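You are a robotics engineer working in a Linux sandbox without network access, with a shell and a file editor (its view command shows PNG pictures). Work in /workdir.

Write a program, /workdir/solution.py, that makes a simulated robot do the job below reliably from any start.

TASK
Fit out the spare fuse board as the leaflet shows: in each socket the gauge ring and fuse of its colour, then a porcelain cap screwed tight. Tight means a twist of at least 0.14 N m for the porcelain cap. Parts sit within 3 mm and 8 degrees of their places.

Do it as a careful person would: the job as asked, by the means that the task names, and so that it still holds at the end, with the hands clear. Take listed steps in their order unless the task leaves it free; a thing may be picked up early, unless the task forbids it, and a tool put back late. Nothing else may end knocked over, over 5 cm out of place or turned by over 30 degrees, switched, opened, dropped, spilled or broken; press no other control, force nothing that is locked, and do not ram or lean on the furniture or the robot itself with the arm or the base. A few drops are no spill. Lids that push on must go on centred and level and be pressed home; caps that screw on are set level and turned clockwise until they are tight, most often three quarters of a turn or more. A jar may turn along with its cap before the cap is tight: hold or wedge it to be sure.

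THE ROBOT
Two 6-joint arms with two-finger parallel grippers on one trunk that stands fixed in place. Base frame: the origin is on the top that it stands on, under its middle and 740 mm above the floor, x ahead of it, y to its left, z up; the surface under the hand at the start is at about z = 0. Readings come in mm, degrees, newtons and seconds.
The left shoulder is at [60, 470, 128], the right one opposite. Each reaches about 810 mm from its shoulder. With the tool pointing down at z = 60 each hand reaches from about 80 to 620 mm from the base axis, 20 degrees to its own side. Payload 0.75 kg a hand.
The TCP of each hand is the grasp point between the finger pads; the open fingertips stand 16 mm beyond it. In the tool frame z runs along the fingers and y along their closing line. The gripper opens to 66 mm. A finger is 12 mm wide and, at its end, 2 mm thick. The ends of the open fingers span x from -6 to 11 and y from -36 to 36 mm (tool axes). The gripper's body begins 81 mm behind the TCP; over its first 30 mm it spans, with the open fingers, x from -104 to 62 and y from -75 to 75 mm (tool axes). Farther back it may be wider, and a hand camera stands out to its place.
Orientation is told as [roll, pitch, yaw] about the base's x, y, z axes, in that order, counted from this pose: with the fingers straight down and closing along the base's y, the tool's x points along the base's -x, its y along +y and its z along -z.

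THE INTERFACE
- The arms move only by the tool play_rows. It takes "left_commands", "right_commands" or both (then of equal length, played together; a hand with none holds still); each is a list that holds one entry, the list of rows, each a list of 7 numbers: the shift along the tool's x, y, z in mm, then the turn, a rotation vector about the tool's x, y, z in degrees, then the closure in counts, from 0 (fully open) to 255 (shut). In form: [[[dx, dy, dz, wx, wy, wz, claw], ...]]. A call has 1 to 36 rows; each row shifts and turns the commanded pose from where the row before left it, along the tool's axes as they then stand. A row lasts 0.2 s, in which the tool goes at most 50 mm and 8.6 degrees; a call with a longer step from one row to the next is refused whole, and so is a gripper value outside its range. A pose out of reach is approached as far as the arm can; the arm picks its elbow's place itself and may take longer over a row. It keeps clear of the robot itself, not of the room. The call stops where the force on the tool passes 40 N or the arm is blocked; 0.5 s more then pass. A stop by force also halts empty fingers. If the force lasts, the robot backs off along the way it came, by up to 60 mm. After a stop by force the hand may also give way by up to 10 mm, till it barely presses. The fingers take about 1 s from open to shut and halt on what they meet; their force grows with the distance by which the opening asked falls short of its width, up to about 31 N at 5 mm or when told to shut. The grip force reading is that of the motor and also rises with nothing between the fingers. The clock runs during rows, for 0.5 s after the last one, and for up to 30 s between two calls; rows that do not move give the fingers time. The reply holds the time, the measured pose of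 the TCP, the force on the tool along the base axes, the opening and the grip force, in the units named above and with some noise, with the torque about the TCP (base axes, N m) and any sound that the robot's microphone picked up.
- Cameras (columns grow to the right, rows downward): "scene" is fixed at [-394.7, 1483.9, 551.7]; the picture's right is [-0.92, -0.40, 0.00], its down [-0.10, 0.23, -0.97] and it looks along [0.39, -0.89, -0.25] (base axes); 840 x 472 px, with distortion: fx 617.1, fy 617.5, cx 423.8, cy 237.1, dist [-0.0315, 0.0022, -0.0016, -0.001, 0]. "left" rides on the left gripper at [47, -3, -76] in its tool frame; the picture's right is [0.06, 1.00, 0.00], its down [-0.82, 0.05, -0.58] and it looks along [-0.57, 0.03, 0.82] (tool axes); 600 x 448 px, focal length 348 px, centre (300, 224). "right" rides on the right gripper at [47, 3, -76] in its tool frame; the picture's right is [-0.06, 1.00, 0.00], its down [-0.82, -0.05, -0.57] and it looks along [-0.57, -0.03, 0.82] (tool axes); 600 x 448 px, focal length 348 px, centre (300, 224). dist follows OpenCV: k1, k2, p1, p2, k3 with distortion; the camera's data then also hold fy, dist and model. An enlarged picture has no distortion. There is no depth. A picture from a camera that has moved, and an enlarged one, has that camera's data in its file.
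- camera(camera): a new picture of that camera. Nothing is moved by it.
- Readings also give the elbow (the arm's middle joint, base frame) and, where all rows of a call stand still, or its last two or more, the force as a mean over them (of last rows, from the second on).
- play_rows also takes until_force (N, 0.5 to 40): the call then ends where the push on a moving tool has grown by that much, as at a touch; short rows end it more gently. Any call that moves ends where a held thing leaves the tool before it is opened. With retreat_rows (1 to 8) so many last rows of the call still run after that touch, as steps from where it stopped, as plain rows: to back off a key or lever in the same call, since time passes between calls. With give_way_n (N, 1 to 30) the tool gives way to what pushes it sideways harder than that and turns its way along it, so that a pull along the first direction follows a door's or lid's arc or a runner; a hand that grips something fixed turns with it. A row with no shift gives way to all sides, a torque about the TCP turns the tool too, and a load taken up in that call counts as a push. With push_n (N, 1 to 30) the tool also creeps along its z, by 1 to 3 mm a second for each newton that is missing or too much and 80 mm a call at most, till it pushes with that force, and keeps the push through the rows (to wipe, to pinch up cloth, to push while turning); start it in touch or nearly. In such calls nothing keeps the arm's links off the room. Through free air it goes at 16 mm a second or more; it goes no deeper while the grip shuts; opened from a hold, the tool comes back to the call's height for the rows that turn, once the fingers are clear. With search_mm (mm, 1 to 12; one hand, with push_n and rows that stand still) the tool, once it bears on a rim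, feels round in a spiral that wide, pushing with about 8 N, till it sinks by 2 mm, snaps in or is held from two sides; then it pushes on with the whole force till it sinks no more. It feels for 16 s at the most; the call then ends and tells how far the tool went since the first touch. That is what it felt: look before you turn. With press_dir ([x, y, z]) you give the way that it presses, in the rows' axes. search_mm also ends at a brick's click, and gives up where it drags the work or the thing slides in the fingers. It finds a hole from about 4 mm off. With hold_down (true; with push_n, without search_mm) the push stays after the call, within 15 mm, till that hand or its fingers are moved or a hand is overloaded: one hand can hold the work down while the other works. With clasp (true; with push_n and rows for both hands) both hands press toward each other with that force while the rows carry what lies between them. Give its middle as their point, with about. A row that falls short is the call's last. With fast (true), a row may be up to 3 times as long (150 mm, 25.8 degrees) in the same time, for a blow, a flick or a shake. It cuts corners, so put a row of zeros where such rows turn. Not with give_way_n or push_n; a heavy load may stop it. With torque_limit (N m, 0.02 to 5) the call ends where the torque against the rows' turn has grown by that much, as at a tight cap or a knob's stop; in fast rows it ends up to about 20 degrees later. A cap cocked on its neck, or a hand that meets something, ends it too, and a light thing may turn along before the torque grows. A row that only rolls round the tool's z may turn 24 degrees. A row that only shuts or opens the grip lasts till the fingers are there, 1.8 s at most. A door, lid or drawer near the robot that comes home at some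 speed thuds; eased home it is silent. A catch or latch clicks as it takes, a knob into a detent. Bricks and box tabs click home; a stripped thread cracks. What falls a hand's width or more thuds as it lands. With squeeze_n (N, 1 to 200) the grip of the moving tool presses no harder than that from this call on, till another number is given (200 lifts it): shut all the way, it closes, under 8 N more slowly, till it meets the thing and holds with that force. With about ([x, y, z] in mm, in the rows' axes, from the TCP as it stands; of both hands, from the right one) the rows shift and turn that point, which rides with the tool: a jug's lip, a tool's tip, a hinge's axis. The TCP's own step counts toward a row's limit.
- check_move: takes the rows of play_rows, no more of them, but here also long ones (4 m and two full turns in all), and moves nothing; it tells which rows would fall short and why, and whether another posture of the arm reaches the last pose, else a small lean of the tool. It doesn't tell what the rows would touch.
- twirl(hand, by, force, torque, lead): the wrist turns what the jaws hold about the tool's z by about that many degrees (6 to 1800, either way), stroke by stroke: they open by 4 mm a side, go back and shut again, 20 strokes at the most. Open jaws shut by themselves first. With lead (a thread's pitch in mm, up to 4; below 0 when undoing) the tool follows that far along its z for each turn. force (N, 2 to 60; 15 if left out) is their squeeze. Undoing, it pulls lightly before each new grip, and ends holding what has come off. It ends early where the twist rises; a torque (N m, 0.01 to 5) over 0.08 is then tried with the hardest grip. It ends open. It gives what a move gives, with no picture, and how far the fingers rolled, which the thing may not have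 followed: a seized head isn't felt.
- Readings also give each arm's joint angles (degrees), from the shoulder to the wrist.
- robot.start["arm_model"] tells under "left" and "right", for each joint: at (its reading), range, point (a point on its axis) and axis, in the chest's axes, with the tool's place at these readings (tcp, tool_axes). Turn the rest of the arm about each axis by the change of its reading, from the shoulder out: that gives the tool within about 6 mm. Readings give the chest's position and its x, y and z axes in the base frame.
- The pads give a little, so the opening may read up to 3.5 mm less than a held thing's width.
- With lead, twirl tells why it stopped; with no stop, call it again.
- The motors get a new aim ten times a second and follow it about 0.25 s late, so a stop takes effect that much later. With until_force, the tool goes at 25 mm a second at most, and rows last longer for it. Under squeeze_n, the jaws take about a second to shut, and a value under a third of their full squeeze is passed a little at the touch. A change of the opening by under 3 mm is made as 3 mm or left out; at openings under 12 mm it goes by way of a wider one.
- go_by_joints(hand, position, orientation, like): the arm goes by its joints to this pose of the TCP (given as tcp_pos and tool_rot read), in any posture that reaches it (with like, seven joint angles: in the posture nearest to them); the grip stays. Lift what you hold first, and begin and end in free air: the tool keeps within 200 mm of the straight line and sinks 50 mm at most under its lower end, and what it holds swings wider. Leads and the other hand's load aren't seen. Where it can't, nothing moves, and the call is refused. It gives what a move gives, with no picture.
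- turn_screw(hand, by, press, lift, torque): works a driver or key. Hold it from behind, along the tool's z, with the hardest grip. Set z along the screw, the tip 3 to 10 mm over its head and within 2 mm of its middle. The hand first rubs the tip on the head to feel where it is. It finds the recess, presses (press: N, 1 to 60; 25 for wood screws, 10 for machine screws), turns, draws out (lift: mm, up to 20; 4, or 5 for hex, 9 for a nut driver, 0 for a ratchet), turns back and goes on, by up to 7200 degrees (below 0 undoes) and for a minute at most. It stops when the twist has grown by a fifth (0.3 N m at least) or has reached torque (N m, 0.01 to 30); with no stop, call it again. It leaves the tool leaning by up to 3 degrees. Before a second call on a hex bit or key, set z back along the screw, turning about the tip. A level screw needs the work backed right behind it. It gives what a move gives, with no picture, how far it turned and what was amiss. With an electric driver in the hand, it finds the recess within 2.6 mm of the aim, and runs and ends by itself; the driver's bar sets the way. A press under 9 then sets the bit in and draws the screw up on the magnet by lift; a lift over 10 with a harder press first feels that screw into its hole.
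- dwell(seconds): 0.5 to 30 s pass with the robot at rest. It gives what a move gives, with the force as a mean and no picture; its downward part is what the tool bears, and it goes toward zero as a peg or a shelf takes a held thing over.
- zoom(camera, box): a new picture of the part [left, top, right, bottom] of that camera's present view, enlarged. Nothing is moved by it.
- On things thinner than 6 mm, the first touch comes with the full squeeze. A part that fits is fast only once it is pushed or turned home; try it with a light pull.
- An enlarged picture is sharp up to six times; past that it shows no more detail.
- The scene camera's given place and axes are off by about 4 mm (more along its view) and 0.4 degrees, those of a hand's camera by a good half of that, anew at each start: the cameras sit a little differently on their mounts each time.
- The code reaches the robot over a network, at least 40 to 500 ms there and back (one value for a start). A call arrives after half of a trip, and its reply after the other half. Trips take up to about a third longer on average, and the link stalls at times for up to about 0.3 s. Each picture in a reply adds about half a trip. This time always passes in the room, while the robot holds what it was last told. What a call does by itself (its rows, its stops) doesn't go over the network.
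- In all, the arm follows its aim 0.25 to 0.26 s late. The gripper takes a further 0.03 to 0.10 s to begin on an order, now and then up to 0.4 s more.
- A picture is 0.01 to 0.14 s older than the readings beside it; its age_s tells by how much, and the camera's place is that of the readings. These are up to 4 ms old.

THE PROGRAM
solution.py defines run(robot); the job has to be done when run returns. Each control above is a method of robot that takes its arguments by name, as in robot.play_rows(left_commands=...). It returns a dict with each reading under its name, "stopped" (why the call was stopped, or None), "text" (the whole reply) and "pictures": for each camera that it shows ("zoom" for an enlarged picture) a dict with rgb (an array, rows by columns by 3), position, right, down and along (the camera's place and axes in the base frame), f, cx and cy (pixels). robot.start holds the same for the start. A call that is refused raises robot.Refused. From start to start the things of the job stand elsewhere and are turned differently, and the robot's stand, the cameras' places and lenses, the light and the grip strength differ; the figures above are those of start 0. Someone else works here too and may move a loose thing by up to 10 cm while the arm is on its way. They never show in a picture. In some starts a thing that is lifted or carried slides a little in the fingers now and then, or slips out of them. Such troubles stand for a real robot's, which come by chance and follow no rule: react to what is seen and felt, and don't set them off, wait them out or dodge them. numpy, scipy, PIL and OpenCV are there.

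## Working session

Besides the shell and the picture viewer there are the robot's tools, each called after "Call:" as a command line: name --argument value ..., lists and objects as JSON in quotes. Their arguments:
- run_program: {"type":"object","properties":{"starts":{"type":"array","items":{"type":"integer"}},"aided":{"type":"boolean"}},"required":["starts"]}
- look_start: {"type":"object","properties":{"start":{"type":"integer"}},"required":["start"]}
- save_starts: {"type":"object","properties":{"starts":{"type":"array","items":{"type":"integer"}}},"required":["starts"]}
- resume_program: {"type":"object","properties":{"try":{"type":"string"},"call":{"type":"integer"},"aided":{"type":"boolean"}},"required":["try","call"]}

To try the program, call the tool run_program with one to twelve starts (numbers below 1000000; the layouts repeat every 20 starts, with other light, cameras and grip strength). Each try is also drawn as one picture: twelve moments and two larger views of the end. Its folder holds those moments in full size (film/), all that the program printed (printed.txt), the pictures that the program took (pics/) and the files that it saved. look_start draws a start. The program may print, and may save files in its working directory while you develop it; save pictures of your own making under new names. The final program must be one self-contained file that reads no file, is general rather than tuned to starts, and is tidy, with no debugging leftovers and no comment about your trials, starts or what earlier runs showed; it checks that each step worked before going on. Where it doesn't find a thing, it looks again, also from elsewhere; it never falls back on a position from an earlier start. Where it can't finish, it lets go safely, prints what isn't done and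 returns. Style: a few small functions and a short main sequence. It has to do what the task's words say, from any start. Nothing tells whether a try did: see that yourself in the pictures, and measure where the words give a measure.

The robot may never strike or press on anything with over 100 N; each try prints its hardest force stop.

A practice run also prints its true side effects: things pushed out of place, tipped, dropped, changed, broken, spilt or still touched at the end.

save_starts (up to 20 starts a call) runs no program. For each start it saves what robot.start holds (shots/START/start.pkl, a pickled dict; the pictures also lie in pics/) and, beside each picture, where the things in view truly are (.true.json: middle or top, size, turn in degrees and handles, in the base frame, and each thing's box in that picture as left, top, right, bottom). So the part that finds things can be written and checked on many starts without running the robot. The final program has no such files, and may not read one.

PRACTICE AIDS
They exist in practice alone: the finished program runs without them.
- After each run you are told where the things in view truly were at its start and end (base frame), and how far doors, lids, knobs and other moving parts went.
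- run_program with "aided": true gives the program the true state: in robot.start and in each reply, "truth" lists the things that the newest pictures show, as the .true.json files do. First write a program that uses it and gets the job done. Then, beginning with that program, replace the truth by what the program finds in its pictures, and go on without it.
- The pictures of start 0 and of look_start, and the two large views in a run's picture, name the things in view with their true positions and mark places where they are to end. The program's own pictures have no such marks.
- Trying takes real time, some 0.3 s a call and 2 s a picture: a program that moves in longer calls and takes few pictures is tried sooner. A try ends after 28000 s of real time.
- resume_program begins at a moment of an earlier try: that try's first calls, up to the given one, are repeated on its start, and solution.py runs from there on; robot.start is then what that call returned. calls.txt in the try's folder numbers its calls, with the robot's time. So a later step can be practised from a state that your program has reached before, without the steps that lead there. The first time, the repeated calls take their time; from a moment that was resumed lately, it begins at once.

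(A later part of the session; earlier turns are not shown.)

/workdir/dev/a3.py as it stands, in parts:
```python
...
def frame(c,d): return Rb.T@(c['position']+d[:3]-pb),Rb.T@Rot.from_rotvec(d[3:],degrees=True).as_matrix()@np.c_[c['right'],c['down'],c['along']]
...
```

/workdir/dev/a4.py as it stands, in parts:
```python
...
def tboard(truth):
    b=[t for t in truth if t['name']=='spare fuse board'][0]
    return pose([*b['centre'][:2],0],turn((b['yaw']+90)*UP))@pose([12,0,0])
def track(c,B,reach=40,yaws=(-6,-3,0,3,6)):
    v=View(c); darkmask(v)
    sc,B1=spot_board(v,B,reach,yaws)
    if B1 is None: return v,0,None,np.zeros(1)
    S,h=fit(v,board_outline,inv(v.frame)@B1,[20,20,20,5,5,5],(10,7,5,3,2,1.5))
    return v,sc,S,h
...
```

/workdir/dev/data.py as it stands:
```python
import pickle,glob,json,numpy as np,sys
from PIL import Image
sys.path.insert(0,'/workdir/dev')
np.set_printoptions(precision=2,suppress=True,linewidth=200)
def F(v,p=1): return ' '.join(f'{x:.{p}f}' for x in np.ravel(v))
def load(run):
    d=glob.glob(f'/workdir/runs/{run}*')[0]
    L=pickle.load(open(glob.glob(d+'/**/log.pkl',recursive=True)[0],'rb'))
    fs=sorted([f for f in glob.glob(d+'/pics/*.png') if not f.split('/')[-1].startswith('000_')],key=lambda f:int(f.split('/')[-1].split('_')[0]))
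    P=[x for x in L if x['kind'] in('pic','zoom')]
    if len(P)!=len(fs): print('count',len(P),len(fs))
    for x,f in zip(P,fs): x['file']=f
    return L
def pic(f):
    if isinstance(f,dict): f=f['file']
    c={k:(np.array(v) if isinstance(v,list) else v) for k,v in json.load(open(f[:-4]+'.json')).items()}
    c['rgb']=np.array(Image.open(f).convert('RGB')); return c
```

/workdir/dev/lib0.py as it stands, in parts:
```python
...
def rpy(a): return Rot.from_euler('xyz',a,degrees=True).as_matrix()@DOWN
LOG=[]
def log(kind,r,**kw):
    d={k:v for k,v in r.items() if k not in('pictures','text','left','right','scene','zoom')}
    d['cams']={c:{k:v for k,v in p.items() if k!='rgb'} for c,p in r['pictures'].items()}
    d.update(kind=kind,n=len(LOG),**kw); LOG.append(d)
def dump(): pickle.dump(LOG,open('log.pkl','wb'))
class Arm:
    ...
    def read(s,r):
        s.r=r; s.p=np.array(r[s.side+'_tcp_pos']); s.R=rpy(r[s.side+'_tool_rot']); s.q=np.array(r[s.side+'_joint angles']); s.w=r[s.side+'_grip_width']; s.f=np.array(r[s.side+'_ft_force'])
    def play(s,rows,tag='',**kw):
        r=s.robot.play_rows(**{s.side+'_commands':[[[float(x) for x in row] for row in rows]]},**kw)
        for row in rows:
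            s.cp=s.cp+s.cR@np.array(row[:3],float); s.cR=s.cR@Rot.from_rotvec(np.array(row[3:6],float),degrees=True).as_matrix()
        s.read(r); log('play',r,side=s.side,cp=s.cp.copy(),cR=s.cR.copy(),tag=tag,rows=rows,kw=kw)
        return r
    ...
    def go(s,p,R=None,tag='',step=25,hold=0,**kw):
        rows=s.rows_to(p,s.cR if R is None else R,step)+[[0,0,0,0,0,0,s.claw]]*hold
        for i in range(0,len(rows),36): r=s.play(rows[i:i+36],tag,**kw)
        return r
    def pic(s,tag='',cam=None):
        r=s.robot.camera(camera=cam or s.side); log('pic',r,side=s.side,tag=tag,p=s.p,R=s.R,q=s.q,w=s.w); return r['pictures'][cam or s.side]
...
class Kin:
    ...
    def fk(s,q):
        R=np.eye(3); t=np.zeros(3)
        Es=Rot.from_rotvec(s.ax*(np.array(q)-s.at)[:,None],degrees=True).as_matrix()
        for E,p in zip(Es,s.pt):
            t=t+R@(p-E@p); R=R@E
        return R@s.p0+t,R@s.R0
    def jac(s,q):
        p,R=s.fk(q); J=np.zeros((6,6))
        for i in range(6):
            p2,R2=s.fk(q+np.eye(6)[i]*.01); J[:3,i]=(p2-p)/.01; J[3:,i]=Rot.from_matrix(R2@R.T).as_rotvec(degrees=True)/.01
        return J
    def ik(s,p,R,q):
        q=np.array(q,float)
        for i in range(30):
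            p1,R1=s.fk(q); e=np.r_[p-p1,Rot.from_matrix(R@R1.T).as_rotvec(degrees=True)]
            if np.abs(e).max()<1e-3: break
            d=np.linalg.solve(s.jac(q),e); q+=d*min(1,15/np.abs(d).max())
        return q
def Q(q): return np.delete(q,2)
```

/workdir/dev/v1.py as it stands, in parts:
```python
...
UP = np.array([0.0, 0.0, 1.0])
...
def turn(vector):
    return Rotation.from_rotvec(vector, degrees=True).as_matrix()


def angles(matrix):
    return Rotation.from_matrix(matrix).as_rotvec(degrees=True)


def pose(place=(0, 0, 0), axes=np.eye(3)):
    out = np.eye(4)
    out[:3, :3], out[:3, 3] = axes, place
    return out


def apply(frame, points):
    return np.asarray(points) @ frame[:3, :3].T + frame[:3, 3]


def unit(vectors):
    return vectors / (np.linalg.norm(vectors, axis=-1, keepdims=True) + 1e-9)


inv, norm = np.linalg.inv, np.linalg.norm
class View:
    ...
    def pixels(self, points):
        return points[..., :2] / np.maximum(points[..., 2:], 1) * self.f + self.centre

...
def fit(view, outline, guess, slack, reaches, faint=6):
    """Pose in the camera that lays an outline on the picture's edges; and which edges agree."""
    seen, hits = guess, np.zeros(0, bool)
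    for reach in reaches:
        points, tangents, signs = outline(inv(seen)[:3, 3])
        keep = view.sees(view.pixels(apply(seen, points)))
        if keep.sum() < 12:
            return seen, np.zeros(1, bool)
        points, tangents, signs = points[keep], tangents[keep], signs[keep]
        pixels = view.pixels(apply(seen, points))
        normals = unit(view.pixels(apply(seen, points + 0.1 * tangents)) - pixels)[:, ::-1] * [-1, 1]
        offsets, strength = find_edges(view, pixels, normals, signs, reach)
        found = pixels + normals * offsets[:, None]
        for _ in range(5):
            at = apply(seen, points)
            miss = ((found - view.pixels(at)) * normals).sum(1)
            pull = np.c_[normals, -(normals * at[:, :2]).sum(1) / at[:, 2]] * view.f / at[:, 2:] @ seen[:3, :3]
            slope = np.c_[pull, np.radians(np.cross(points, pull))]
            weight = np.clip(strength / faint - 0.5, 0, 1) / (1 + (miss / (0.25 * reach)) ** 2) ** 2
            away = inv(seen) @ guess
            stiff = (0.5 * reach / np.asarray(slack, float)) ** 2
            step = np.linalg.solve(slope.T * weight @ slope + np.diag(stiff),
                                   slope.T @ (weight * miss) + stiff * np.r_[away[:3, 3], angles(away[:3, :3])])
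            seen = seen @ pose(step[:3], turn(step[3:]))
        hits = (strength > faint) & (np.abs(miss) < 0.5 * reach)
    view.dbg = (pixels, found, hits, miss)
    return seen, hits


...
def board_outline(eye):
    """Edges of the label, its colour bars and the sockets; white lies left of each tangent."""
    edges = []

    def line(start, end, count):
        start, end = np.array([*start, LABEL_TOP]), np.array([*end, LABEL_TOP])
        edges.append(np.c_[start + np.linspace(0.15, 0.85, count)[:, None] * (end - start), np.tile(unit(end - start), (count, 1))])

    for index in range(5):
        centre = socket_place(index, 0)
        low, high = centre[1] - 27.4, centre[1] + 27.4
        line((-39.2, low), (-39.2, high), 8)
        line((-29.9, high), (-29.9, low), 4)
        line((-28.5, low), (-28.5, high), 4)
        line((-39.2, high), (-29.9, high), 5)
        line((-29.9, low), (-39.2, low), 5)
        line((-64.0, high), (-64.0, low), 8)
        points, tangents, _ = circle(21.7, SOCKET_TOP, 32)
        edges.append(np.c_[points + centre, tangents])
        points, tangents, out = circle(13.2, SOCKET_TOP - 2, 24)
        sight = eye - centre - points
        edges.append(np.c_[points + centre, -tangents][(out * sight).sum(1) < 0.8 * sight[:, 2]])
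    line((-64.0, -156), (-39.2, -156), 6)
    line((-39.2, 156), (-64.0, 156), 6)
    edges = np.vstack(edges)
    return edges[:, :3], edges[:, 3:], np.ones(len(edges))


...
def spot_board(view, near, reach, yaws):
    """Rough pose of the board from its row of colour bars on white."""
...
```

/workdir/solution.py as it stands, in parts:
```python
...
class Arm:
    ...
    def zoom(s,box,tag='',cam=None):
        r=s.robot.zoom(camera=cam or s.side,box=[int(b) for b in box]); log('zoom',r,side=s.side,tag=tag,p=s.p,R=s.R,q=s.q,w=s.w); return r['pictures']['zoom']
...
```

View /workdir/dev/m.png

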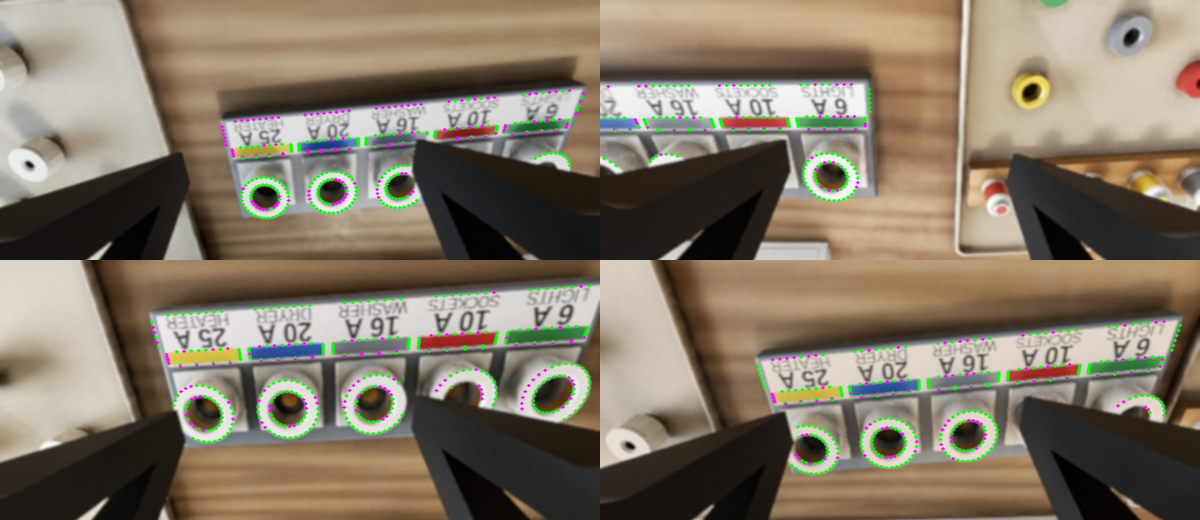

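```bash
cd /workdir/dev; python3 - <<'E'
s=open('v1.py').read()
s=s.replace('''    seen, hits = guess, np.zeros(0, bool)
''','''    seen, spread = guess, 0.0
''')
s=s.replace("miss = ((found - view.pixels(at)) * normals).sum(1)","miss = ((found - view.pixels(at)) * normals).sum(1) - spread * signs")
s=s.replace("slope = np.c_[pull, np.radians(np.cross(points, pull))]","slope = np.c_[pull, np.radians(np.cross(points, pull)), signs]")
s=s.replace("(1 + (miss / (0.25 * reach)) ** 2) ** 2","(1 + (miss / (0.4 * reach)) ** 2) ** 2")
s=s.replace("np.asarray(slack, float)","np.r_[slack, 0.1 * reach ** -0.5]")
s=s.replace("angles(away[:3, :3])])","angles(away[:3, :3]), -spread])")
s=s.replace("seen = seen @ pose(step[:3], turn(step[3:]))","seen, spread = seen @ pose(step[:3], turn(step[3:6])), spread + step[6]")
s=s.replace("        line((-29.9, high), (-29.9, low), 4)\n        line((-28.5, low), (-28.5, high), 4)\n","")
s=s.replace("< 0.8 * sight[:, 2]","< 0.3 * sight[:, 2]").replace("(-39.2, high), 8)","(-39.2, high), 12)")
open('v1.py','w').write(s)
E
sed -i 's/(10,7,5,3,2,1.5))/(8,6,4,3,2,1.5))/' a4.py; python3 a4.py | awk '{printf "%s %s ", $5,$17}'; echo
cat > a6.py <<'E'
from a4 import *
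from lib0 import Kin,Q,rpy
L=load('004'); K=Kin(L[0],'left'); B=tboard(L[0]['truth'])
out=[];tag=None
for d in L:
    if d['kind']=='play': tag=d['tag']
    if d['kind']=='pic':
        v,sc,S,h=track(pic(d),B); C=B@inv(S); T=C@inv(v.read)@pose(d['p'],d['R'])
        qr=K.ik(d['p'],d['R'],Q(d['q'])); qt=K.ik(T[:3,3],T[:3,:3],qr)
        out.append((tag,qr,qt-qr,T[:3,3]-d['p'],h.mean()))
for j in range(6):
    O=[o for o in out if o[0]==f'j{j}']
    print(j,'read ',F([o[1][j]-O[7][1][j] for o in O])); print('  t-r ',F([o[2][j] for o in O],2)); print('  std others',F(np.std([o[2] for o in O],0),2),'hits',F(min(o[4] for o in O),2))
for o in out:
    if o[0] in('view','claw'): print(F(o[1]),'|',F(o[2],2),'|',F(o[3]),F(o[4],2))
E
python3 a6.py
```

```text
0.26 0.20 0.17 0.29 0.21 0.22 0.12 0.24 0.20 0.14 0.16 0.27 0.10 0.11 1.84  0.18 0.15 0.31 0.15 0.19 0.27 0.16 0.20 0.12 0.19 0.19 0.17 0.30 0.25 0.20 0.19 0.13 0.17 0.21 0.29 0.28 1.43 0.24 0.25 
0 read  -0.1 0.4 0.8 1.2 1.2 0.8 0.4 0.0 -0.4 -0.8 -1.2 -1.6 -1.5 -1.0 -0.6 -0.3
  t-r  1.13 1.09 1.07 1.05 1.05 1.10 1.14 1.11 1.12 1.16 1.10 1.14 1.12 1.12 1.12 1.07
  std others 0.03 0.04 0.07 0.03 0.05 0.05 hits 0.93
1 read  -1.0 -0.7 -0.4 -0.2 -0.0 -0.0 0.0 0.0 -0.1 -0.5 -0.9 -1.0 -1.1 -1.2 -1.2 -1.1
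  t-r  -0.67 -0.68 -0.67 -0.71 -0.67 -0.60 -0.69 -0.64 -0.58 -0.65 -0.71 -0.68 -0.67 -0.71 -0.74 -0.76
  std others 0.02 0.04 0.07 0.04 0.05 0.02 hits 0.95
2 read  1.0 1.5 2.5 3.1 3.0 2.5 1.2 0.0 0.1 -1.5 -2.5 -2.8 -2.6 -2.2 -0.8 0.1
  t-r  0.49 0.32 0.25 0.12 0.22 0.26 0.44 0.55 0.65 0.70 0.84 0.82 0.99 0.69 0.66 0.51
  std others 0.03 0.12 0.24 0.07 0.17 0.04 hits 0.92
3 read  0.8 1.8 2.6 3.6 3.1 2.1 0.9 0.0 -0.9 -1.9 -3.0 -3.9 -3.4 -2.4 -1.3 -0.3
  t-r  -1.98 -1.92 -1.94 -1.82 -1.85 -1.97 -1.94 -2.00 -1.97 -1.96 -1.95 -1.91 -1.93 -2.06 -1.94 -1.97
  std others 0.06 0.03 0.05 0.05 0.04 0.04 hits 0.94
4 read  0.5 1.5 2.4 3.8 3.0 2.7 1.4 0.0 -0.9 -1.7 -2.3 -3.6 -3.1 -2.4 -1.3 -0.3
  t-r  -0.59 -0.54 -0.44 -0.44 -0.44 -0.51 -0.54 -0.67 -0.74 -0.80 -0.78 -0.88 -0.95 -0.77 -0.84 -0.70
  std others 0.03 0.14 0.26 0.07 0.16 0.04 hits 0.93
5 read  0.5 1.3 2.1 3.2 3.0 1.8 1.0 0.0 -1.3 -2.2 -3.2 -4.2 -3.5 -2.8 -1.7 -0.7
  t-r  -1.55 -1.58 -1.61 -1.63 -1.49 -1.52 -1.53 -1.55 -1.58 -1.55 -1.57 -1.55 -1.57 -1.58 -1.55 -1.55
  std others 0.01 0.03 0.06 0.02 0.05 0.03 hits 0.94
52.0 24.3 64.1 -0.1 93.2 32.4 | 1.16 -0.31 0.23 -2.05 -0.65 -1.39 | -1.2 -2.5 1.4 0.96
52.0 24.0 64.1 -0.1 93.2 2.2 | 0.91 -0.30 0.06 -1.87 -0.64 -1.80 | 0.3 -2.0 2.3 0.97
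52.1 35.4 62.0 -0.2 83.0 2.1 | 0.93 -0.71 0.53 -1.97 -0.68 -1.74 | -0.9 -1.4 3.8 0.98
52.1 35.8 61.2 -0.2 83.1 51.9 | 1.11 -0.86 0.79 -1.99 -0.76 -1.54 | -2.6 -1.9 3.9 0.96
55.5 33.9 65.1 0.5 64.6 54.0 | 1.03 -1.35 1.82 -2.10 -1.31 -1.57 | -4.5 0.2 3.6 0.95
50.6 36.2 55.0 19.4 72.5 26.5 | 0.75 -1.50 2.34 -2.12 -1.81 -1.97 | -2.2 2.2 0.2 0.94
61.8 31.3 75.5 -19.1 65.5 68.3 | 1.29 -0.86 0.83 -1.94 -0.53 -1.52 | -5.3 -3.4 5.4 0.97
52.4 41.8 42.4 11.9 104.6 54.7 | 0.87 -0.39 0.11 -1.91 -0.62 -1.61 | -0.5 -2.0 1.4 0.96
55.2 25.2 65.8 0.1 90.3 75.1 | 1.20 -0.38 0.09 -1.90 -0.51 -1.55 | -2.1 -2.9 2.7 0.94
55.3 25.1 65.8 -0.1 90.4 55.3 | 1.09 -0.36 0.07 -1.87 -0.46 -1.60 | -1.5 -2.4 2.7 0.98
55.3 25.1 65.9 -0.2 90.3 55.3 | 1.05 -0.27 -0.08 -1.82 -0.35 -1.64 | -1.3 -2.5 2.8 0.97
55.3 25.0 65.9 -0.1 90.3 55.3 | 1.05 -0.31 -0.01 -1.81 -0.38 -1.65 | -1.3 -2.3 2.8 0.98
55.3 25.0 66.0 -0.2 90.3 55.3 | 1.04 -0.26 -0.09 -1.80 -0.32 -1.65 | -1.2 -2.4 2.8 0.99
55.4 25.0 66.0 -0.1 90.4 55.3 | 1.09 -0.29 -0.03 -1.91 -0.43 -1.59 | -1.2 -2.6 2.7 0.97
55.4 24.9 66.0 -0.1 90.3 55.3 | 1.13 -0.41 0.17 -1.96 -0.59 -1.56 | -1.5 -2.4 2.6 0.97
```

```bash
cd /workdir/dev; cat > a7.py <<'E'
from a4 import *
from lib0 import Kin,Q,rpy
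L=load('003'); K=Kin(L[0],'left'); B=tboard(json.load(open(f'../shots/0/pics/000_scene.true.json'))['things'])
v0=View(pic('../shots/0/pics/000_left.png')); M=inv(pose(L[0]['left_tcp_pos'],rpy(L[0]['left_tool_rot'])))@v0.read; print(M)
for d in L:
    if d['kind']=='pic' and d['side']=='left':
        v,sc,S,h=track(pic(d),B); T=B@inv(S)@inv(M); Tr=v.read@inv(M)
        print(d['n'],F(d['p']),'| camread-read',F(Tr[:3,3]-d['p']),'| t-r',F(T[:3,3]-Tr[:3,3]),F(angles(T[:3,:3]@Tr[:3,:3].T)),F(h.mean(),2))
E
python3 a7.py | head -24
```

```text
[[  0.06  -0.82  -0.57  46.78]
 [  1.     0.05   0.03  -2.71]
 [  0.    -0.58   0.82 -76.05]
 [  0.     0.     0.     1.  ]]
6 400.9 18.4 134.0 | camread-read 0.9 -1.0 0.7 | t-r -2.2 -18.2 15.1 -2.8 -5.0 -2.1 0.54
14 401.6 17.5 130.4 | camread-read 0.0 0.2 -0.1 | t-r -6.5 -11.6 1.3 -1.3 -3.6 -2.3 0.93
19 403.7 18.2 141.4 | camread-read 0.0 0.1 -0.1 | t-r -5.8 -12.7 1.9 -1.2 -3.7 -2.2 0.94
24 402.4 19.6 126.9 | camread-read -0.1 0.1 0.2 | t-r -6.8 -11.1 1.0 -1.3 -3.7 -2.4 0.94
29 398.8 20.5 126.2 | camread-read -0.1 0.1 -0.0 | t-r -6.5 -11.8 1.4 -1.3 -3.7 -2.4 0.92
34 393.8 20.4 127.3 | camread-read 0.1 0.1 -0.1 | t-r -6.1 -11.9 1.5 -1.3 -3.5 -2.5 0.93
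39 389.4 19.9 127.2 | camread-read -0.1 0.3 -0.2 | t-r -6.1 -12.2 1.4 -1.3 -3.7 -2.5 0.95
44 390.2 18.6 133.7 | camread-read 1.1 0.8 -0.1 | t-r -6.3 -11.8 1.3 -1.3 -3.6 -2.5 0.93
49 396.1 19.2 141.8 | camread-read 0.1 0.2 -0.3 | t-r -6.9 -11.5 1.4 -1.3 -3.9 -2.4 0.95
54 396.7 23.1 130.2 | camread-read -0.2 0.2 -0.8 | t-r -6.0 -11.8 1.5 -1.3 -3.6 -2.5 0.93
59 396.7 26.7 126.6 | camread-read 0.1 0.2 0.0 | t-r -6.0 -11.8 1.6 -1.3 -3.6 -2.6 0.92
64 398.3 24.6 137.1 | camread-read 0.1 0.4 -0.2 | t-r -6.4 -11.7 1.5 -1.3 -3.7 -2.5 0.95
69 398.2 21.3 141.2 | camread-read -0.1 0.4 -0.3 | t-r -6.6 -11.7 1.4 -1.2 -3.7 -2.4 0.94
74 397.7 16.7 141.6 | camread-read -0.2 0.3 -0.7 | t-r -6.6 -11.3 1.2 -1.2 -3.5 -2.3 0.93
79 396.7 13.5 138.9 | camread-read 0.1 0.1 1.4 | t-r -5.5 -13.8 2.1 -1.2 -3.6 -2.2 0.95
84 395.3 15.9 123.6 | camread-read 0.1 0.5 -0.2 | t-r -6.8 -11.1 0.9 -1.3 -3.5 -2.5 0.93
89 396.1 19.0 126.8 | camread-read -0.0 0.1 -0.1 | t-r -6.4 -11.5 1.4 -1.3 -3.6 -2.5 0.92
94 396.4 19.3 130.6 | camread-read -0.1 0.3 -0.0 | t-r -6.6 -11.3 1.2 -1.3 -3.6 -2.4 0.92
99 396.7 19.2 139.2 | camread-read -0.1 0.0 -0.2 | t-r -6.8 -11.0 1.3 -1.3 -3.6 -2.4 0.93
104 396.8 19.0 138.3 | camread-read -0.1 0.5 -0.2 | t-r -6.3 -11.6 1.2 -1.3 -3.5 -2.4 0.95
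```

```bash
cd /workdir
cat > dev/t3.py <<'E'
def run(robot):
    log('start',robot.start); rng=np.random.default_rng(0)
    try:
        L=Arm(robot,'left'); Rr=Arm(robot,'right'); K=Kin(robot.start,'left')
        Rr.go([300,-380,230],rpy([0,0,0]),'away')
        for base in ([400,30,110],[280,300,70]):
          L.go(base,rpy([0,0,0]),'go')
          r=np.hypot(base[0]-60,base[1]-470)
          bp=np.array([.15,.1,.6,.25,.35,.25]); bm=-np.array([.15,1.7*r/520,.2,.25,.35,.25])
          for mode in ('fast','slow','dither'):
            for k in range(14):
                g=np.array(base)+rng.normal(size=3)*[2,2,5]; qg=K.ik(g,rpy([0,0,0]),Q(L.q))
                for it in range(3):
                    q=K.ik(L.p,L.R,Q(L.q)); qc=K.ik(L.cp,L.cR,q); e=qg-q
                    eps=np.array([.02,.03,.06,.06,.06,.2])
                    c=qg+np.where(e>eps,bp,np.where(e<-eps,bm,np.clip(qc-qg,bm,bp)))
                    if mode=='fast': path=[c]
                    elif mode=='slow': path=[qc+(c-qc)*t for t in(.3,.6,.8,.93,1)]
                    else: path=[qg+(bp+bm)/2+(bp-bm)/2*a for a in(1.5,-1.4,1.3,-1.2,1.1,-1,.9,-.8,.6,-.4,0)]
                    rows=[];p0,R0=L.cp,L.cR
                    for qq in path:
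                        p,R=K.fk(qq); rows.append([*(R0.T@(p-p0)),*Rot.from_matrix(R0.T@R).as_rotvec(degrees=True),0]); p0,R0=p,R
                    L.play(rows,mode); LOG[-1].update(g=g,qg=qg,q0=q,it=it,base=base[0],qc=path[-1],qc0=qc,q1=K.ik(L.p,L.R,Q(L.q)))
    finally: dump()
E
cat dev/lib0.py dev/t3.py > solution.py
```

```text
(no output)
```

Call:
run_program --starts '[2]'

```text
start 2: the program ran to its end; ended at 447 s after 255 calls; force stops 0; side effects: none; picture: runs/005_start2/film.png
truly, at the start (base frame, mm): spare fuse board middle [392.0, 60.0, 27.0], turned -89.0 degrees; gauge ring middle [285.0, 298.0, 12.0], turned -90.0 degrees; fuse cartridge middle [440.0, 358.0, 32.0], turned -90.0 degrees; gauge ring middle [355.0, 423.0, 12.0], turned -90.0 degrees; fuse cartridge middle [440.0, 270.0, 32.0], turned -90.0 degrees; gauge ring middle [320.0, 358.0, 12.0], turned -90.0 degrees; fuse cartridge middle [440.0, 446.0, 32.0], turned -90.0 degrees; gauge ring middle [285.0, 418.0, 12.0], turned -90.0 degrees; fuse cartridge middle [440.0, 314.0, 32.0], turned -90.0 degrees; gauge ring middle [355.0, 293.0, 12.0], turned -90.0 degrees; fuse cartridge middle [440.0, 402.0, 32.0], turned -90.0 degrees; porcelain cap middle [277.0, -298.0, 24.0], turned 126.0 degrees; porcelain cap middle [180.0, -244.0, 19.0], turned -93.0 degrees; porcelain cap middle [360.0, -282.0, 24.0], turned -90.0 degrees; porcelain cap middle [425.0, -222.0, 24.0], turned -90.0 degrees; porcelain cap middle [425.0, -342.0, 24.0], turned -90.0 degrees
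truly, at the end (base frame, mm): spare fuse board middle [392.0, 60.0, 27.0], turned -89.0 degrees; gauge ring middle [285.0, 298.0, 12.0], turned -90.0 degrees; fuse cartridge middle [440.0, 358.0, 32.0], turned -90.0 degrees; gauge ring middle [355.0, 423.0, 12.0], turned -90.0 degrees; fuse cartridge middle [440.0, 270.0, 32.0], turned -90.0 degrees; gauge ring middle [320.0, 358.0, 12.0], turned -90.0 degrees; fuse cartridge middle [440.0, 446.0, 32.0], turned -90.0 degrees; gauge ring middle [285.0, 418.0, 12.0], turned -90.0 degrees; fuse cartridge middle [440.0, 314.0, 32.0], turned -90.0 degrees; gauge ring middle [355.0, 293.0, 12.0], turned -90.0 degrees; fuse cartridge middle [440.0, 402.0, 32.0], turned -90.0 degrees; porcelain cap middle [277.0, -298.0, 24.0], turned 126.0 degrees; porcelain cap middle [180.0, -244.0, 19.0], turned -93.0 degrees; porcelain cap middle [360.0, -282.0, 24.0], turned -90.0 degrees; porcelain cap middle [425.0, -222.0, 24.0], turned -90.0 degrees; porcelain cap middle [425.0, -342.0, 24.0], turned -90.0 degrees
```

```bash
cd /workdir/dev; cat > a8.py <<'E'
from data import *
L=[d for d in load('005') if 'qg' in d]
for b in(400,280):
  for m in('fast','slow','dither'):
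    print(b,m,' | '.join(F(np.sqrt(np.mean([(np.array(d['left_tcp_pos'])-d['g'])**2 for d in L if d['base']==b and d['tag']==m and d['it']==it],0)),2) for it in range(3)), 'mean',F(np.mean([(np.array(d['left_tcp_pos'])-d['g']) for d in L if d['base']==b and d['tag']==m],0),2))
    D=[d for d in L if d['base']==b and d['tag']==m]; o=''
    for j in range(5):
        for s in(1,-1):
            e=[d['qc'][j]-d['q1'][j] for d in D if s*(d['q1'][j]-d['q0'][j])>[.06,.1,.2,.15,.2][j]]
            o+=f' {np.mean(e):.2f}~{np.std(e):.2f}' if e else ' -'
        o+=' |'
    print('    lag',o)
E
python3 a8.py
```

```text
400 fast 0.73 0.83 1.11 | 0.82 0.77 1.53 | 0.67 0.66 1.53 mean 0.01 -0.20 0.41
    lag  0.07~0.06 -0.15~0.07 | -0.58~0.83 -2.01~0.16 | 1.01~0.25 0.93~0.68 | 0.19~0.11 0.00~0.11 | -0.66~0.45 -0.67~0.31 |
400 slow 0.74 0.59 1.35 | 0.55 0.88 0.98 | 0.49 0.62 1.82 mean 0.07 -0.22 0.52
    lag  0.07~0.08 -0.15~0.06 | -0.28~0.30 -1.93~0.21 | 0.92~0.37 1.03~0.51 | 0.19~0.09 0.03~0.12 | -0.37~0.39 -0.54~0.27 |
400 dither 0.73 1.03 2.95 | 0.63 0.79 2.56 | 0.51 0.86 3.03 mean -0.14 -0.55 0.07
    lag  -0.11~0.05 -0.07~0.07 | -1.11~0.30 -1.04~0.30 | 0.39~0.55 1.03~0.51 | - 0.16~0.00 | -0.50~0.34 -0.08~0.34 |
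280 fast 1.94 1.01 1.15 | 1.56 0.89 1.02 | 1.71 0.68 0.72 mean -1.40 0.04 0.04
    lag  -0.11~0.21 -0.27~0.12 | 0.40~0.13 -0.34~0.43 | 0.14~0.17 -0.58~0.10 | 0.08~0.12 -0.11~0.11 | 0.45~0.17 -0.03~0.20 |
280 slow 1.54 0.94 0.78 | 1.60 1.18 0.58 | 1.36 1.22 0.55 mean -1.34 -0.61 0.09
    lag  -0.32~0.23 -0.32~0.08 | 0.35~0.13 -0.70~0.08 | 0.18~0.08 -0.42~0.20 | 0.05~0.14 -0.04~0.09 | 0.40~0.16 -0.01~0.09 |
280 dither 1.06 0.91 1.74 | 0.84 0.89 1.61 | 1.01 0.84 1.59 mean -0.76 -0.76 -0.91
    lag  -0.22~0.10 -0.12~0.13 | -0.15~0.29 -0.55~0.11 | -0.09~0.08 -0.11~0.16 | -0.19~0.08 0.02~0.08 | 0.46~0.26 0.51~0.26 |
```

```bash
cd /workdir/dev; cat > plot.py <<'E'
import cv2,numpy as np
def plot(series,out='/workdir/dev/m.png',w=1100,h=130):
    ims=[]
    for name,ys in series:
        im=np.full((h,w,3),255,'u1'); lo=min(np.min(y) for y in ys); hi=max(np.max(y) for y in ys)+1e-6
        Y=lambda y:(h-5-(np.array(y)-lo)/(hi-lo)*(h-10))
        cv2.line(im,(0,int(Y(0))),(w,int(Y(0))),(200,200,200)); cv2.line(im,(0,0),(w,0),(0,0,0))
        for y,c in zip(ys,[(255,0,0),(0,0,255),(0,150,0),(0,0,0)]):
            cv2.polylines(im,[np.c_[np.linspace(5,w-5,len(y)),Y(y)].astype('i4')],False,c,1,cv2.LINE_AA)
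        cv2.putText(im,f'{name} {lo:.2f}..{hi:.2f}',(5,14),0,.45,(0,0,0)); ims.append(im)
    cv2.imwrite(out,np.vstack(ims))
E
cat > a9.py <<'E'
from data import *
from lib0 import *
from plot import plot
A=load('005'); K=Kin(A[0],'left'); L=[d for d in A if 'qg' in d]
lag=np.array([d['qc']-d['q1'] for d in L]); tau=[]
for d in L:
    J=K.jac(d['q1']); J[:3]*=180/np.pi/1000; tau.append(-J.T@np.r_[d['left_ft_force'],d['left_torque']])
tau=np.array(tau); S=[]; kp=[]
for j in range(6):
    a,b=np.diff(tau[:,j]),np.diff(lag[:,j]); k=(a@b)/(b@b); kp.append(k); S.append((f'j{j} kp {k:.2f}',[lag[:,j],tau[:,j]/k]))
dr=np.array([K.fk(d['q1']+t/kp)[0]-d['cp'] for d,t in zip(L,tau)]); S.append(('drift xyz',list(dr.T)))
plot(S)
E
python3 a9.py
```

```text
(no output)
```

View /workdir/dev/m.png

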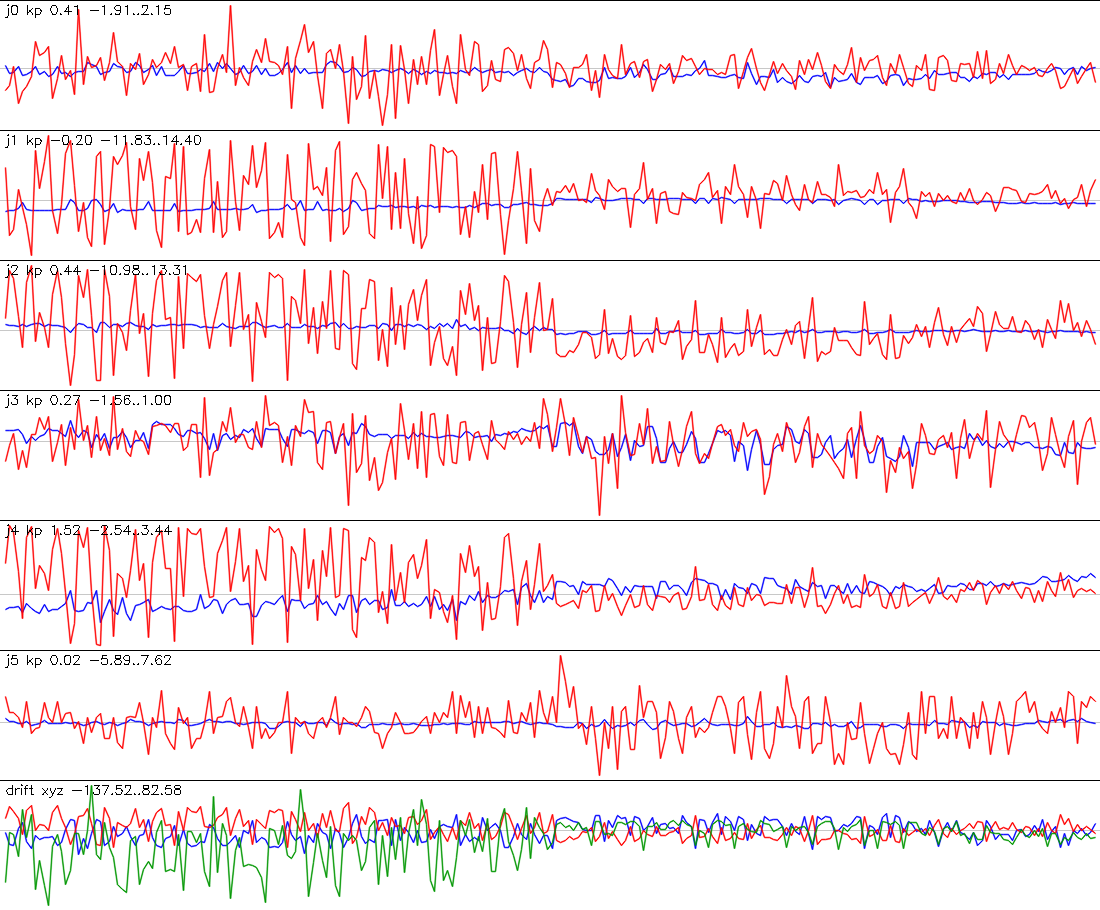

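```bash
cd /workdir/dev; cat > a9.py <<'E'
from data import *
from lib0 import *
A=load('005'); K=Kin(A[0],'left'); L=[d for d in A if 'qg' in d]
for d in L[:12]+L[42:54]+L[168:177]:
    print(d['it'],'want',F((d['qg']-d['q0'])[:5],2),'| dc',F((d['qc']-d['qc0'])[:5],2),'| got',F((d['q1']-d['q0'])[:5],2),'| lag',F((d['qc']-d['q1'])[:5],2))
for i in range(0,252,21): print(i,F(np.mean([d['cp']-d['left_tcp_pos'] for d in L[i:i+21]],0)),F(np.mean([Rot.from_matrix(d['cR']@rpy(d['left_tool_rot']).T).as_rotvec(degrees=True) for d in L[i:i+21]],0),2))
E
python3 a9.py
```

```text
0 want 0.31 -0.25 -0.01 0.11 -0.04 | dc 0.15 -1.61 -0.40 0.25 0.44 | got 0.35 0.21 -0.74 0.12 0.37 | lag 0.12 -2.28 1.33 0.23 -0.76
1 want -0.03 -0.46 0.73 -0.02 -0.41 | dc -0.30 0.00 -0.00 -0.00 0.00 | got -0.01 -0.25 0.22 -0.02 -0.11 | lag -0.17 -2.03 1.11 0.25 -0.65
2 want -0.02 -0.21 0.51 -0.00 -0.30 | dc 0.00 0.00 -0.00 0.00 0.00 | got -0.03 -0.01 -0.02 0.00 0.03 | lag -0.14 -2.02 1.14 0.25 -0.68
0 want 0.06 -0.00 0.43 -0.00 -0.42 | dc 0.35 0.20 -0.11 0.00 -0.09 | got 0.14 -0.09 0.08 -0.02 -0.14 | lag 0.07 -1.74 0.94 0.27 -0.64
1 want -0.08 0.08 0.34 0.02 -0.29 | dc -0.30 1.92 -0.00 0.00 0.00 | got 0.00 0.48 -0.41 0.12 0.27 | lag -0.23 -0.29 1.35 0.15 -0.91
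2 want -0.08 -0.39 0.75 -0.10 -0.56 | dc 0.00 -1.92 -0.00 -0.50 0.00 | got -0.03 -0.39 0.58 -0.32 -0.44 | lag -0.20 -1.83 0.77 -0.03 -0.47
0 want -0.43 -0.44 1.98 0.22 -1.50 | dc -0.38 -0.43 1.81 0.50 -1.38 | got -0.48 -0.21 1.34 0.36 -1.11 | lag -0.10 -2.05 1.24 0.11 -0.74
1 want 0.05 -0.23 0.64 -0.14 -0.39 | dc 0.30 0.00 -0.00 -0.50 0.00 | got 0.12 0.06 -0.14 -0.42 0.14 | lag 0.08 -2.10 1.38 0.03 -0.88
2 want -0.07 -0.28 0.78 0.28 -0.53 | dc -0.30 0.00 -0.00 0.50 0.00 | got -0.01 0.03 -0.15 0.42 0.07 | lag -0.21 -2.13 1.53 0.11 -0.95
0 want 0.56 -0.50 0.56 -0.14 -0.05 | dc 0.92 -0.18 -0.37 -0.50 0.56 | got 0.82 -0.24 0.31 -0.54 0.14 | lag -0.11 -2.08 0.85 0.15 -0.54
1 want -0.26 -0.26 0.25 0.40 -0.19 | dc -0.30 0.00 -0.00 0.50 0.00 | got -0.15 0.07 -0.36 0.36 0.31 | lag -0.26 -2.15 1.21 0.29 -0.85
2 want -0.11 -0.33 0.61 0.04 -0.50 | dc 0.00 0.00 -0.00 0.00 0.00 | got -0.04 -0.08 0.07 0.06 -0.07 | lag -0.22 -2.06 1.13 0.23 -0.78
0 want -0.27 -1.82 4.90 0.36 -3.06 | dc -0.53 -1.58 4.15 0.50 -2.57 | got -0.25 -1.55 4.24 0.38 -2.52 | lag -0.17 -2.08 1.26 0.23 -0.89
1 want -0.02 -0.27 0.66 -0.02 -0.54 | dc 0.00 0.00 -0.00 0.00 0.00 | got 0.00 -0.05 0.08 0.00 -0.03 | lag -0.17 -2.03 1.18 0.23 -0.86
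2 want -0.02 -0.21 0.58 -0.02 -0.51 | dc 0.00 0.00 -0.00 0.00 0.00 | got -0.03 -0.13 0.16 0.06 -0.11 | lag -0.14 -1.91 1.03 0.17 -0.75
0 want 0.19 -1.06 0.60 -0.08 0.40 | dc 0.48 -0.97 0.17 -0.50 1.50 | got 0.39 -1.01 0.57 -0.53 0.79 | lag -0.05 -1.87 0.63 0.20 -0.05
1 want -0.20 -0.05 0.03 0.45 -0.40 | dc -0.30 0.00 -0.00 0.50 -0.70 | got -0.26 0.02 -0.13 0.62 -0.03 | lag -0.09 -1.89 0.77 0.08 -0.71
2 want 0.06 -0.07 0.17 -0.17 -0.36 | dc 0.30 0.00 -0.00 -0.50 0.00 | got 0.03 -0.21 0.03 -0.25 -0.14 | lag 0.18 -1.67 0.74 -0.17 -0.57
0 want -0.30 1.02 0.05 0.08 -1.01 | dc -0.63 2.79 -0.09 0.50 -0.79 | got -0.34 1.23 -0.03 0.16 -1.07 | lag -0.10 -0.11 0.68 0.17 -0.29
1 want 0.05 -0.21 0.08 -0.08 0.06 | dc 0.30 -1.92 -0.00 -0.50 0.70 | got 0.01 -0.10 0.04 -0.13 0.72 | lag 0.19 -1.92 0.64 -0.20 -0.30
2 want 0.04 -0.10 0.04 0.05 -0.65 | dc -0.00 0.00 -0.00 0.00 -0.70 | got 0.17 0.06 -0.90 -0.32 -0.05 | lag 0.02 -1.98 1.54 0.13 -0.96
0 want 0.52 -0.74 1.71 0.38 -0.81 | dc 0.66 -0.57 0.77 0.50 -0.20 | got 0.49 -0.65 1.52 0.46 -0.64 | lag 0.18 -1.90 0.80 0.17 -0.52
1 want 0.03 -0.08 0.20 -0.08 -0.17 | dc -0.00 0.00 -0.00 -0.50 0.00 | got 0.17 -0.11 0.15 -0.38 -0.20 | lag 0.01 -1.79 0.65 0.05 -0.32
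2 want -0.14 0.03 0.05 0.30 0.03 | dc -0.30 0.00 -0.00 0.50 0.00 | got -0.10 -0.20 0.25 0.42 -0.11 | lag -0.19 -1.60 0.40 0.13 -0.22
0 want -0.78 -0.96 -1.68 -0.12 2.84 | dc -0.69 -2.19 -1.60 -0.50 3.48 | got -0.72 -1.23 -1.22 0.05 2.67 | lag -0.22 -0.64 -0.66 -0.42 0.52
1 want -0.07 0.27 -0.46 -0.17 0.17 | dc 0.00 1.01 -0.00 0.00 0.00 | got 0.09 -0.04 -0.11 -0.42 0.17 | lag -0.30 0.41 -0.55 0.01 0.35
2 want -0.15 0.31 -0.35 0.26 -0.00 | dc -0.00 0.00 0.00 0.50 -0.00 | got 0.02 0.07 -0.12 0.59 0.05 | lag -0.33 0.34 -0.42 -0.08 0.30
0 want 0.22 0.17 0.63 -0.33 -0.85 | dc 0.70 -0.06 1.66 -0.50 -1.49 | got 0.18 0.02 1.06 0.03 -1.22 | lag 0.19 0.25 0.17 -0.61 0.03
1 want 0.04 0.15 -0.43 -0.36 0.38 | dc -0.00 -0.00 -0.80 0.00 0.70 | got 0.36 -0.01 -0.01 -0.45 0.18 | lag -0.17 0.26 -0.61 -0.16 0.54
2 want -0.32 0.16 -0.41 0.09 0.19 | dc -0.30 -0.00 0.00 0.50 -0.00 | got 0.07 -0.04 -0.14 0.09 0.12 | lag -0.55 0.30 -0.48 0.25 0.43
0 want -0.19 1.67 0.20 0.00 -1.87 | dc 0.21 1.47 1.27 0.00 -2.65 | got -0.09 1.21 0.71 0.31 -2.24 | lag -0.25 0.57 0.09 -0.06 0.02
1 want -0.10 0.47 -0.51 -0.31 0.37 | dc -0.00 -0.00 -0.80 -0.50 0.70 | got 0.03 -0.02 0.05 -0.07 -0.10 | lag -0.28 0.59 -0.76 -0.49 0.82
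2 want -0.13 0.49 -0.56 -0.24 0.47 | dc -0.00 -0.00 0.00 -0.00 -0.00 | got 0.01 0.03 -0.07 -0.00 0.05 | lag -0.29 0.57 -0.68 -0.49 0.77
0 -0.1 0.6 10.6 -1.13 -0.66 0.05
21 -0.4 0.5 10.8 -1.12 -0.68 0.07
42 -0.4 0.7 12.4 -1.20 -0.76 -0.03
63 -0.7 0.7 10.4 -0.99 -0.57 -0.08
84 -0.2 1.3 7.0 -0.68 -0.36 -0.08
105 -0.1 0.5 7.5 -0.68 -0.29 0.05
126 1.9 0.7 0.5 0.16 0.19 0.04
147 1.2 0.3 0.2 0.19 0.19 -0.01
168 1.6 1.0 0.6 0.22 0.14 -0.03
189 1.7 1.5 0.7 0.18 0.01 -0.02
210 0.3 1.4 0.9 0.13 0.10 0.11
231 -0.2 1.2 3.1 0.09 -0.04 0.10
```

```bash
cd /workdir/dev
cat > v2.py <<'E'


DOWN = np.diag([-1.0, 1.0, -1.0])
JOINTS = [0, 1, 3, 4, 5, 6]


def attitude(yaw, lean=0.0):
    """Tool axes with the camera facing along yaw and the fingers leaning that way."""
    return turn(yaw * UP) @ turn([0, -lean, 0]) @ DOWN


class Arm:
    """One arm: its kinematics, the errors of its readings, and moves that allow for friction."""

    def __init__(self, robot, side):
        self.robot, self.side = robot, side
        model, chest = robot.start["arm_model"][side], np.array(robot.start["chest position"])
        self.zero, self.axes = np.array(model["at"])[JOINTS], unit(np.array(model["axis"])[JOINTS])
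        self.pivots = np.array(model["point"])[JOINTS] + chest
        self.rest = pose(model["tcp"] + chest, turn(angles(np.transpose(model["tool_axes"]))))
        self.q, self.claw = self.zero, 0
        self.offset, self.lag = np.zeros(6), np.zeros(6)
        self.note(robot.start)
        self.command = self.forward(self.q)
        self.mount = inv(self.command) @ View(robot.start["pictures"][side]).read

    def chain(self, q):
        frames = [np.eye(4)]
        for swing, pivot in zip(turn(self.axes * (q - self.zero)[:, None]), self.pivots):
            frames.append(frames[-1] @ pose(pivot - swing @ pivot, swing))
        return frames

    def forward(self, q):
        return self.chain(q)[-1] @ self.rest

    def jacobian(self, q):
        frames = self.chain(q)
        axes = np.array([frame[:3, :3] @ axis for frame, axis in zip(frames, self.axes)])
        levers = (frames[-1] @ self.rest)[:3, 3] - [apply(frame, pivot) for frame, pivot in zip(frames, self.pivots)]
        return np.c_[np.radians(np.cross(axes, levers)), axes].T

    def joints(self, goal, q):
        for _ in range(40):
            now = self.forward(q)
            error = np.r_[goal[:3, 3] - now[:3, 3], angles(goal[:3, :3] @ now[:3, :3].T)]
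            if np.abs(error).max() < 0.005:
                break
            step = np.linalg.lstsq(self.jacobian(q), error, rcond=1e-3)[0]
            q = q + step * min(1, 15 / (np.abs(step).max() + 1e-9))
            q[2] = max(q[2], 18)
        return q

    @property
    def tool(self):
        return self.forward(self.q + self.offset)

    def bearing(self, point):
        away = point[:2] - self.pivots[1, :2]
        return np.degrees(np.arctan2(away[1], away[0]))

    def note(self, reply):
        axes = Rotation.from_euler("xyz", reply[self.side + "_tool_rot"], degrees=True).as_matrix() @ DOWN
        self.q = self.joints(pose(reply[self.side + "_tcp_pos"], axes), np.array(reply[self.side + "_joint angles"])[JOINTS])
        self.width = reply[self.side + "_grip_width"]
        return reply

    def play(self, poses, **options):
        rows = []
        for goal in poses:
            step = inv(self.command) @ goal
            rows.append([*step[:3, 3].tolist(), *angles(step[:3, :3]).tolist(), self.claw])
            self.command = goal
        for first in range(0, len(rows), 36):
            reply = self.note(self.robot.play_rows(**{self.side + "_commands": [rows[first:first + 36]]}, **options))
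            if reply["stopped"]:
                self.command = self.forward(self.q + self.lag)
                break
        return reply

    def move(self, *goals, speed=30.0, touching=False, **options):
        """Go through true tool poses in straight lines, leading each joint by its friction."""
        q, last, poses = self.q, self.command, []
        for goal in goals:
            aim = self.joints(goal, q + self.offset) - self.offset
            sag = 0.0033 * norm(goal[:2, 3] - self.pivots[1, :2])
            lead = np.where(aim > q, [0.1, 0.1, 0.4, 0.1, 0.2, 0.2], [-0.1, 0.1 - sag, -0.2, -0.1, -0.2, -0.2])
            self.lag, q = np.where(np.abs(aim - q) > [0.03, 0.1, 0.1, 0.1, 0.1, 0.3], lead, self.lag), aim
            end = self.forward(aim + self.lag)
            shift, swing = end[:3, 3] - last[:3, 3], angles(end[:3, :3] @ last[:3, :3].T)
            count = int(1.5 * max(norm(shift) / speed, norm(swing) / 8)) + 2
            for share in np.arange(1, count + 1) / count:
                share = share * share * (3 - 2 * share)
                poses.append(pose(last[:3, 3] + share * shift, turn(share * swing) @ last[:3, :3]))
            last = end
        reply = self.play(poses, **options)
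        if not touching and not reply["stopped"]:
            self.command = self.forward(0.3 * q + 0.7 * self.q + self.lag)
        return reply

    def settle(self, goal, across=0.6, height=0.8):
        for _ in range(6):
            error = goal[:3, 3] - self.tool[:3, 3]
            if norm(error[:2]) < across and abs(error[2]) < height and norm(angles(goal[:3, :3].T @ self.tool[:3, :3])) < 1:
                break
            self.move(goal, speed=12)

    def grip(self, width, **options):
        self.claw = float(np.clip(255 * (1 - width / 66), 0, 255))
        return self.play([self.command] * 2, **options)

    def look(self, box=None):
        if box is None:
            picture = self.robot.camera(camera=self.side)["pictures"][self.side]
        else:
            picture = self.robot.zoom(camera=self.side, box=[int(edge) for edge in box])["pictures"]["zoom"]
        return View(picture, self.tool @ self.mount)
E
cat > spy.py <<'E'


import pickle, time
class Spy:
    def __init__(s,robot): s.r=robot; s.start=robot.start; s.Refused=robot.Refused; s.log=[]; s.add('start',{},robot.start); s.t=time.time()
    def add(s,name,kw,r):
        d={k:v for k,v in r.items() if k not in('pictures','left','right','scene','zoom')}
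        d.update(kind={'camera':'pic','play_rows':'play'}.get(name,name),kw=kw,n=len(s.log)); s.log.append(d)
    def __getattr__(s,name):
        def f(**kw):
            r=getattr(s.r,name)(**kw); s.add(name,kw,r); s.truth=r.get('truth'); return r
        return f
    def dump(s): pickle.dump(s.log,open('log.pkl','wb'))
_run=run
def run(robot):
    global SPY
    SPY=Spy(robot)
    try: _run(SPY)
    finally: SPY.dump()
def F(v,p=1): return ' '.join(f'{x:.{p}f}' for x in np.ravel(v))
def say(*a): SPY.log[-1].setdefault('said',[]).append(' '.join(str(x) for x in a))
def keep(**kw): SPY.log[-1].update(kw)
E
cat > t4.py <<'E'

def darkmask(v):
    d=cv2.morphologyEx((v.rgb.max(2)<75).astype('u1'),cv2.MORPH_OPEN,np.ones((7,7)))
    n,l,st,_=cv2.connectedComponentsWithStats(d); d=np.isin(l,[i for i in range(1,n) if st[i,4]>8000]).astype('u1')
    v.free[cv2.dilate(d,np.ones((9,9)))>0]=0
def shot(a,tag,box=None):
    v=a.look(box); keep(tag=tag,tool=a.tool,mount=a.mount,width=a.width); return v
def run(robot):
    tr=robot.start['truth']; b=tr[0]; B=pose([*b['centre'][:2],0],turn((b['yaw']+90)*UP))@pose([12,0,0])
    L,R=Arm(robot,'left'),Arm(robot,'right')
    def cal(a,p,yaw):
        a.move(pose(p,attitude(yaw))); a.settle(pose(p,attitude(yaw)),2,3); v=shot(a,'cal'); darkmask(v); sc,B1=spot_board(v,B,40,(-6,-3,0,3,6))
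        S,h=fit(v,board_outline,inv(v.frame)@B1,[20,20,20,5,5,5],(8,6,4,3,2,1.5))
        a.offset=a.joints(B@inv(S)@inv(a.mount),a.q)-a.q; say('cal',sc,h.mean(),F(a.offset,2))
    cal(R,[350,-40,130],20); R.move(pose([300,-250,180],attitude(40)))
    cal(L,[350,140,130],-20)
    def take(a,name,xy,ztip,other):
        yaw=a.bearing(np.array(xy)); A=attitude(yaw)
        a.move(pose([*xy,150],A)); shot(a,name+' high')
        a.settle(pose([*xy,ztip+16+30],A)); shot(a,name+' hover'); shot(a,name+' hover',[200,40,400,190])
        a.grip(45); a.settle(pose([*xy,ztip+16],A)); shot(a,name+' open'); shot(a,name+' open',[180,80,420,260])
        r=a.grip(0); say(name,'width',a.width); shot(a,name+' shut',[200,80,400,230])
        a.move(pose([*xy,130],A)); shot(a,name+' up'); shot(a,name+' up',[200,80,400,230]); say('width',a.width)
        if a is L:
            a.settle(pose([330,400,130],attitude(30))); c=robot.start['pictures']['scene']; X=(np.array([330,400,112])-c['position'])@np.c_[c['right'],c['down'],c['along']]; u=X[:2]/X[2]*c['f']+[c['cx'],c['cy']]
            robot.zoom(camera='scene',box=[int(x) for x in(u[0]-80,u[1]-45,u[0]+80,u[1]+45)]); keep(tag=name+' side')
            a.move(pose([*xy,130],A))
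        a.settle(pose([*xy,ztip+16+20],A)); a.settle(pose([*xy,ztip+16+1],A)); a.grip(45); a.move(pose([*xy,150],A)); a.grip(66)
    take(L,'ring',[320,358],12,R); take(L,'fuse',[440,402],38,R); take(R,'cap',[360,-282],26,L)
E
cat v1.py v2.py t4.py spy.py > ../solution.py
```

```text
(no output)
```

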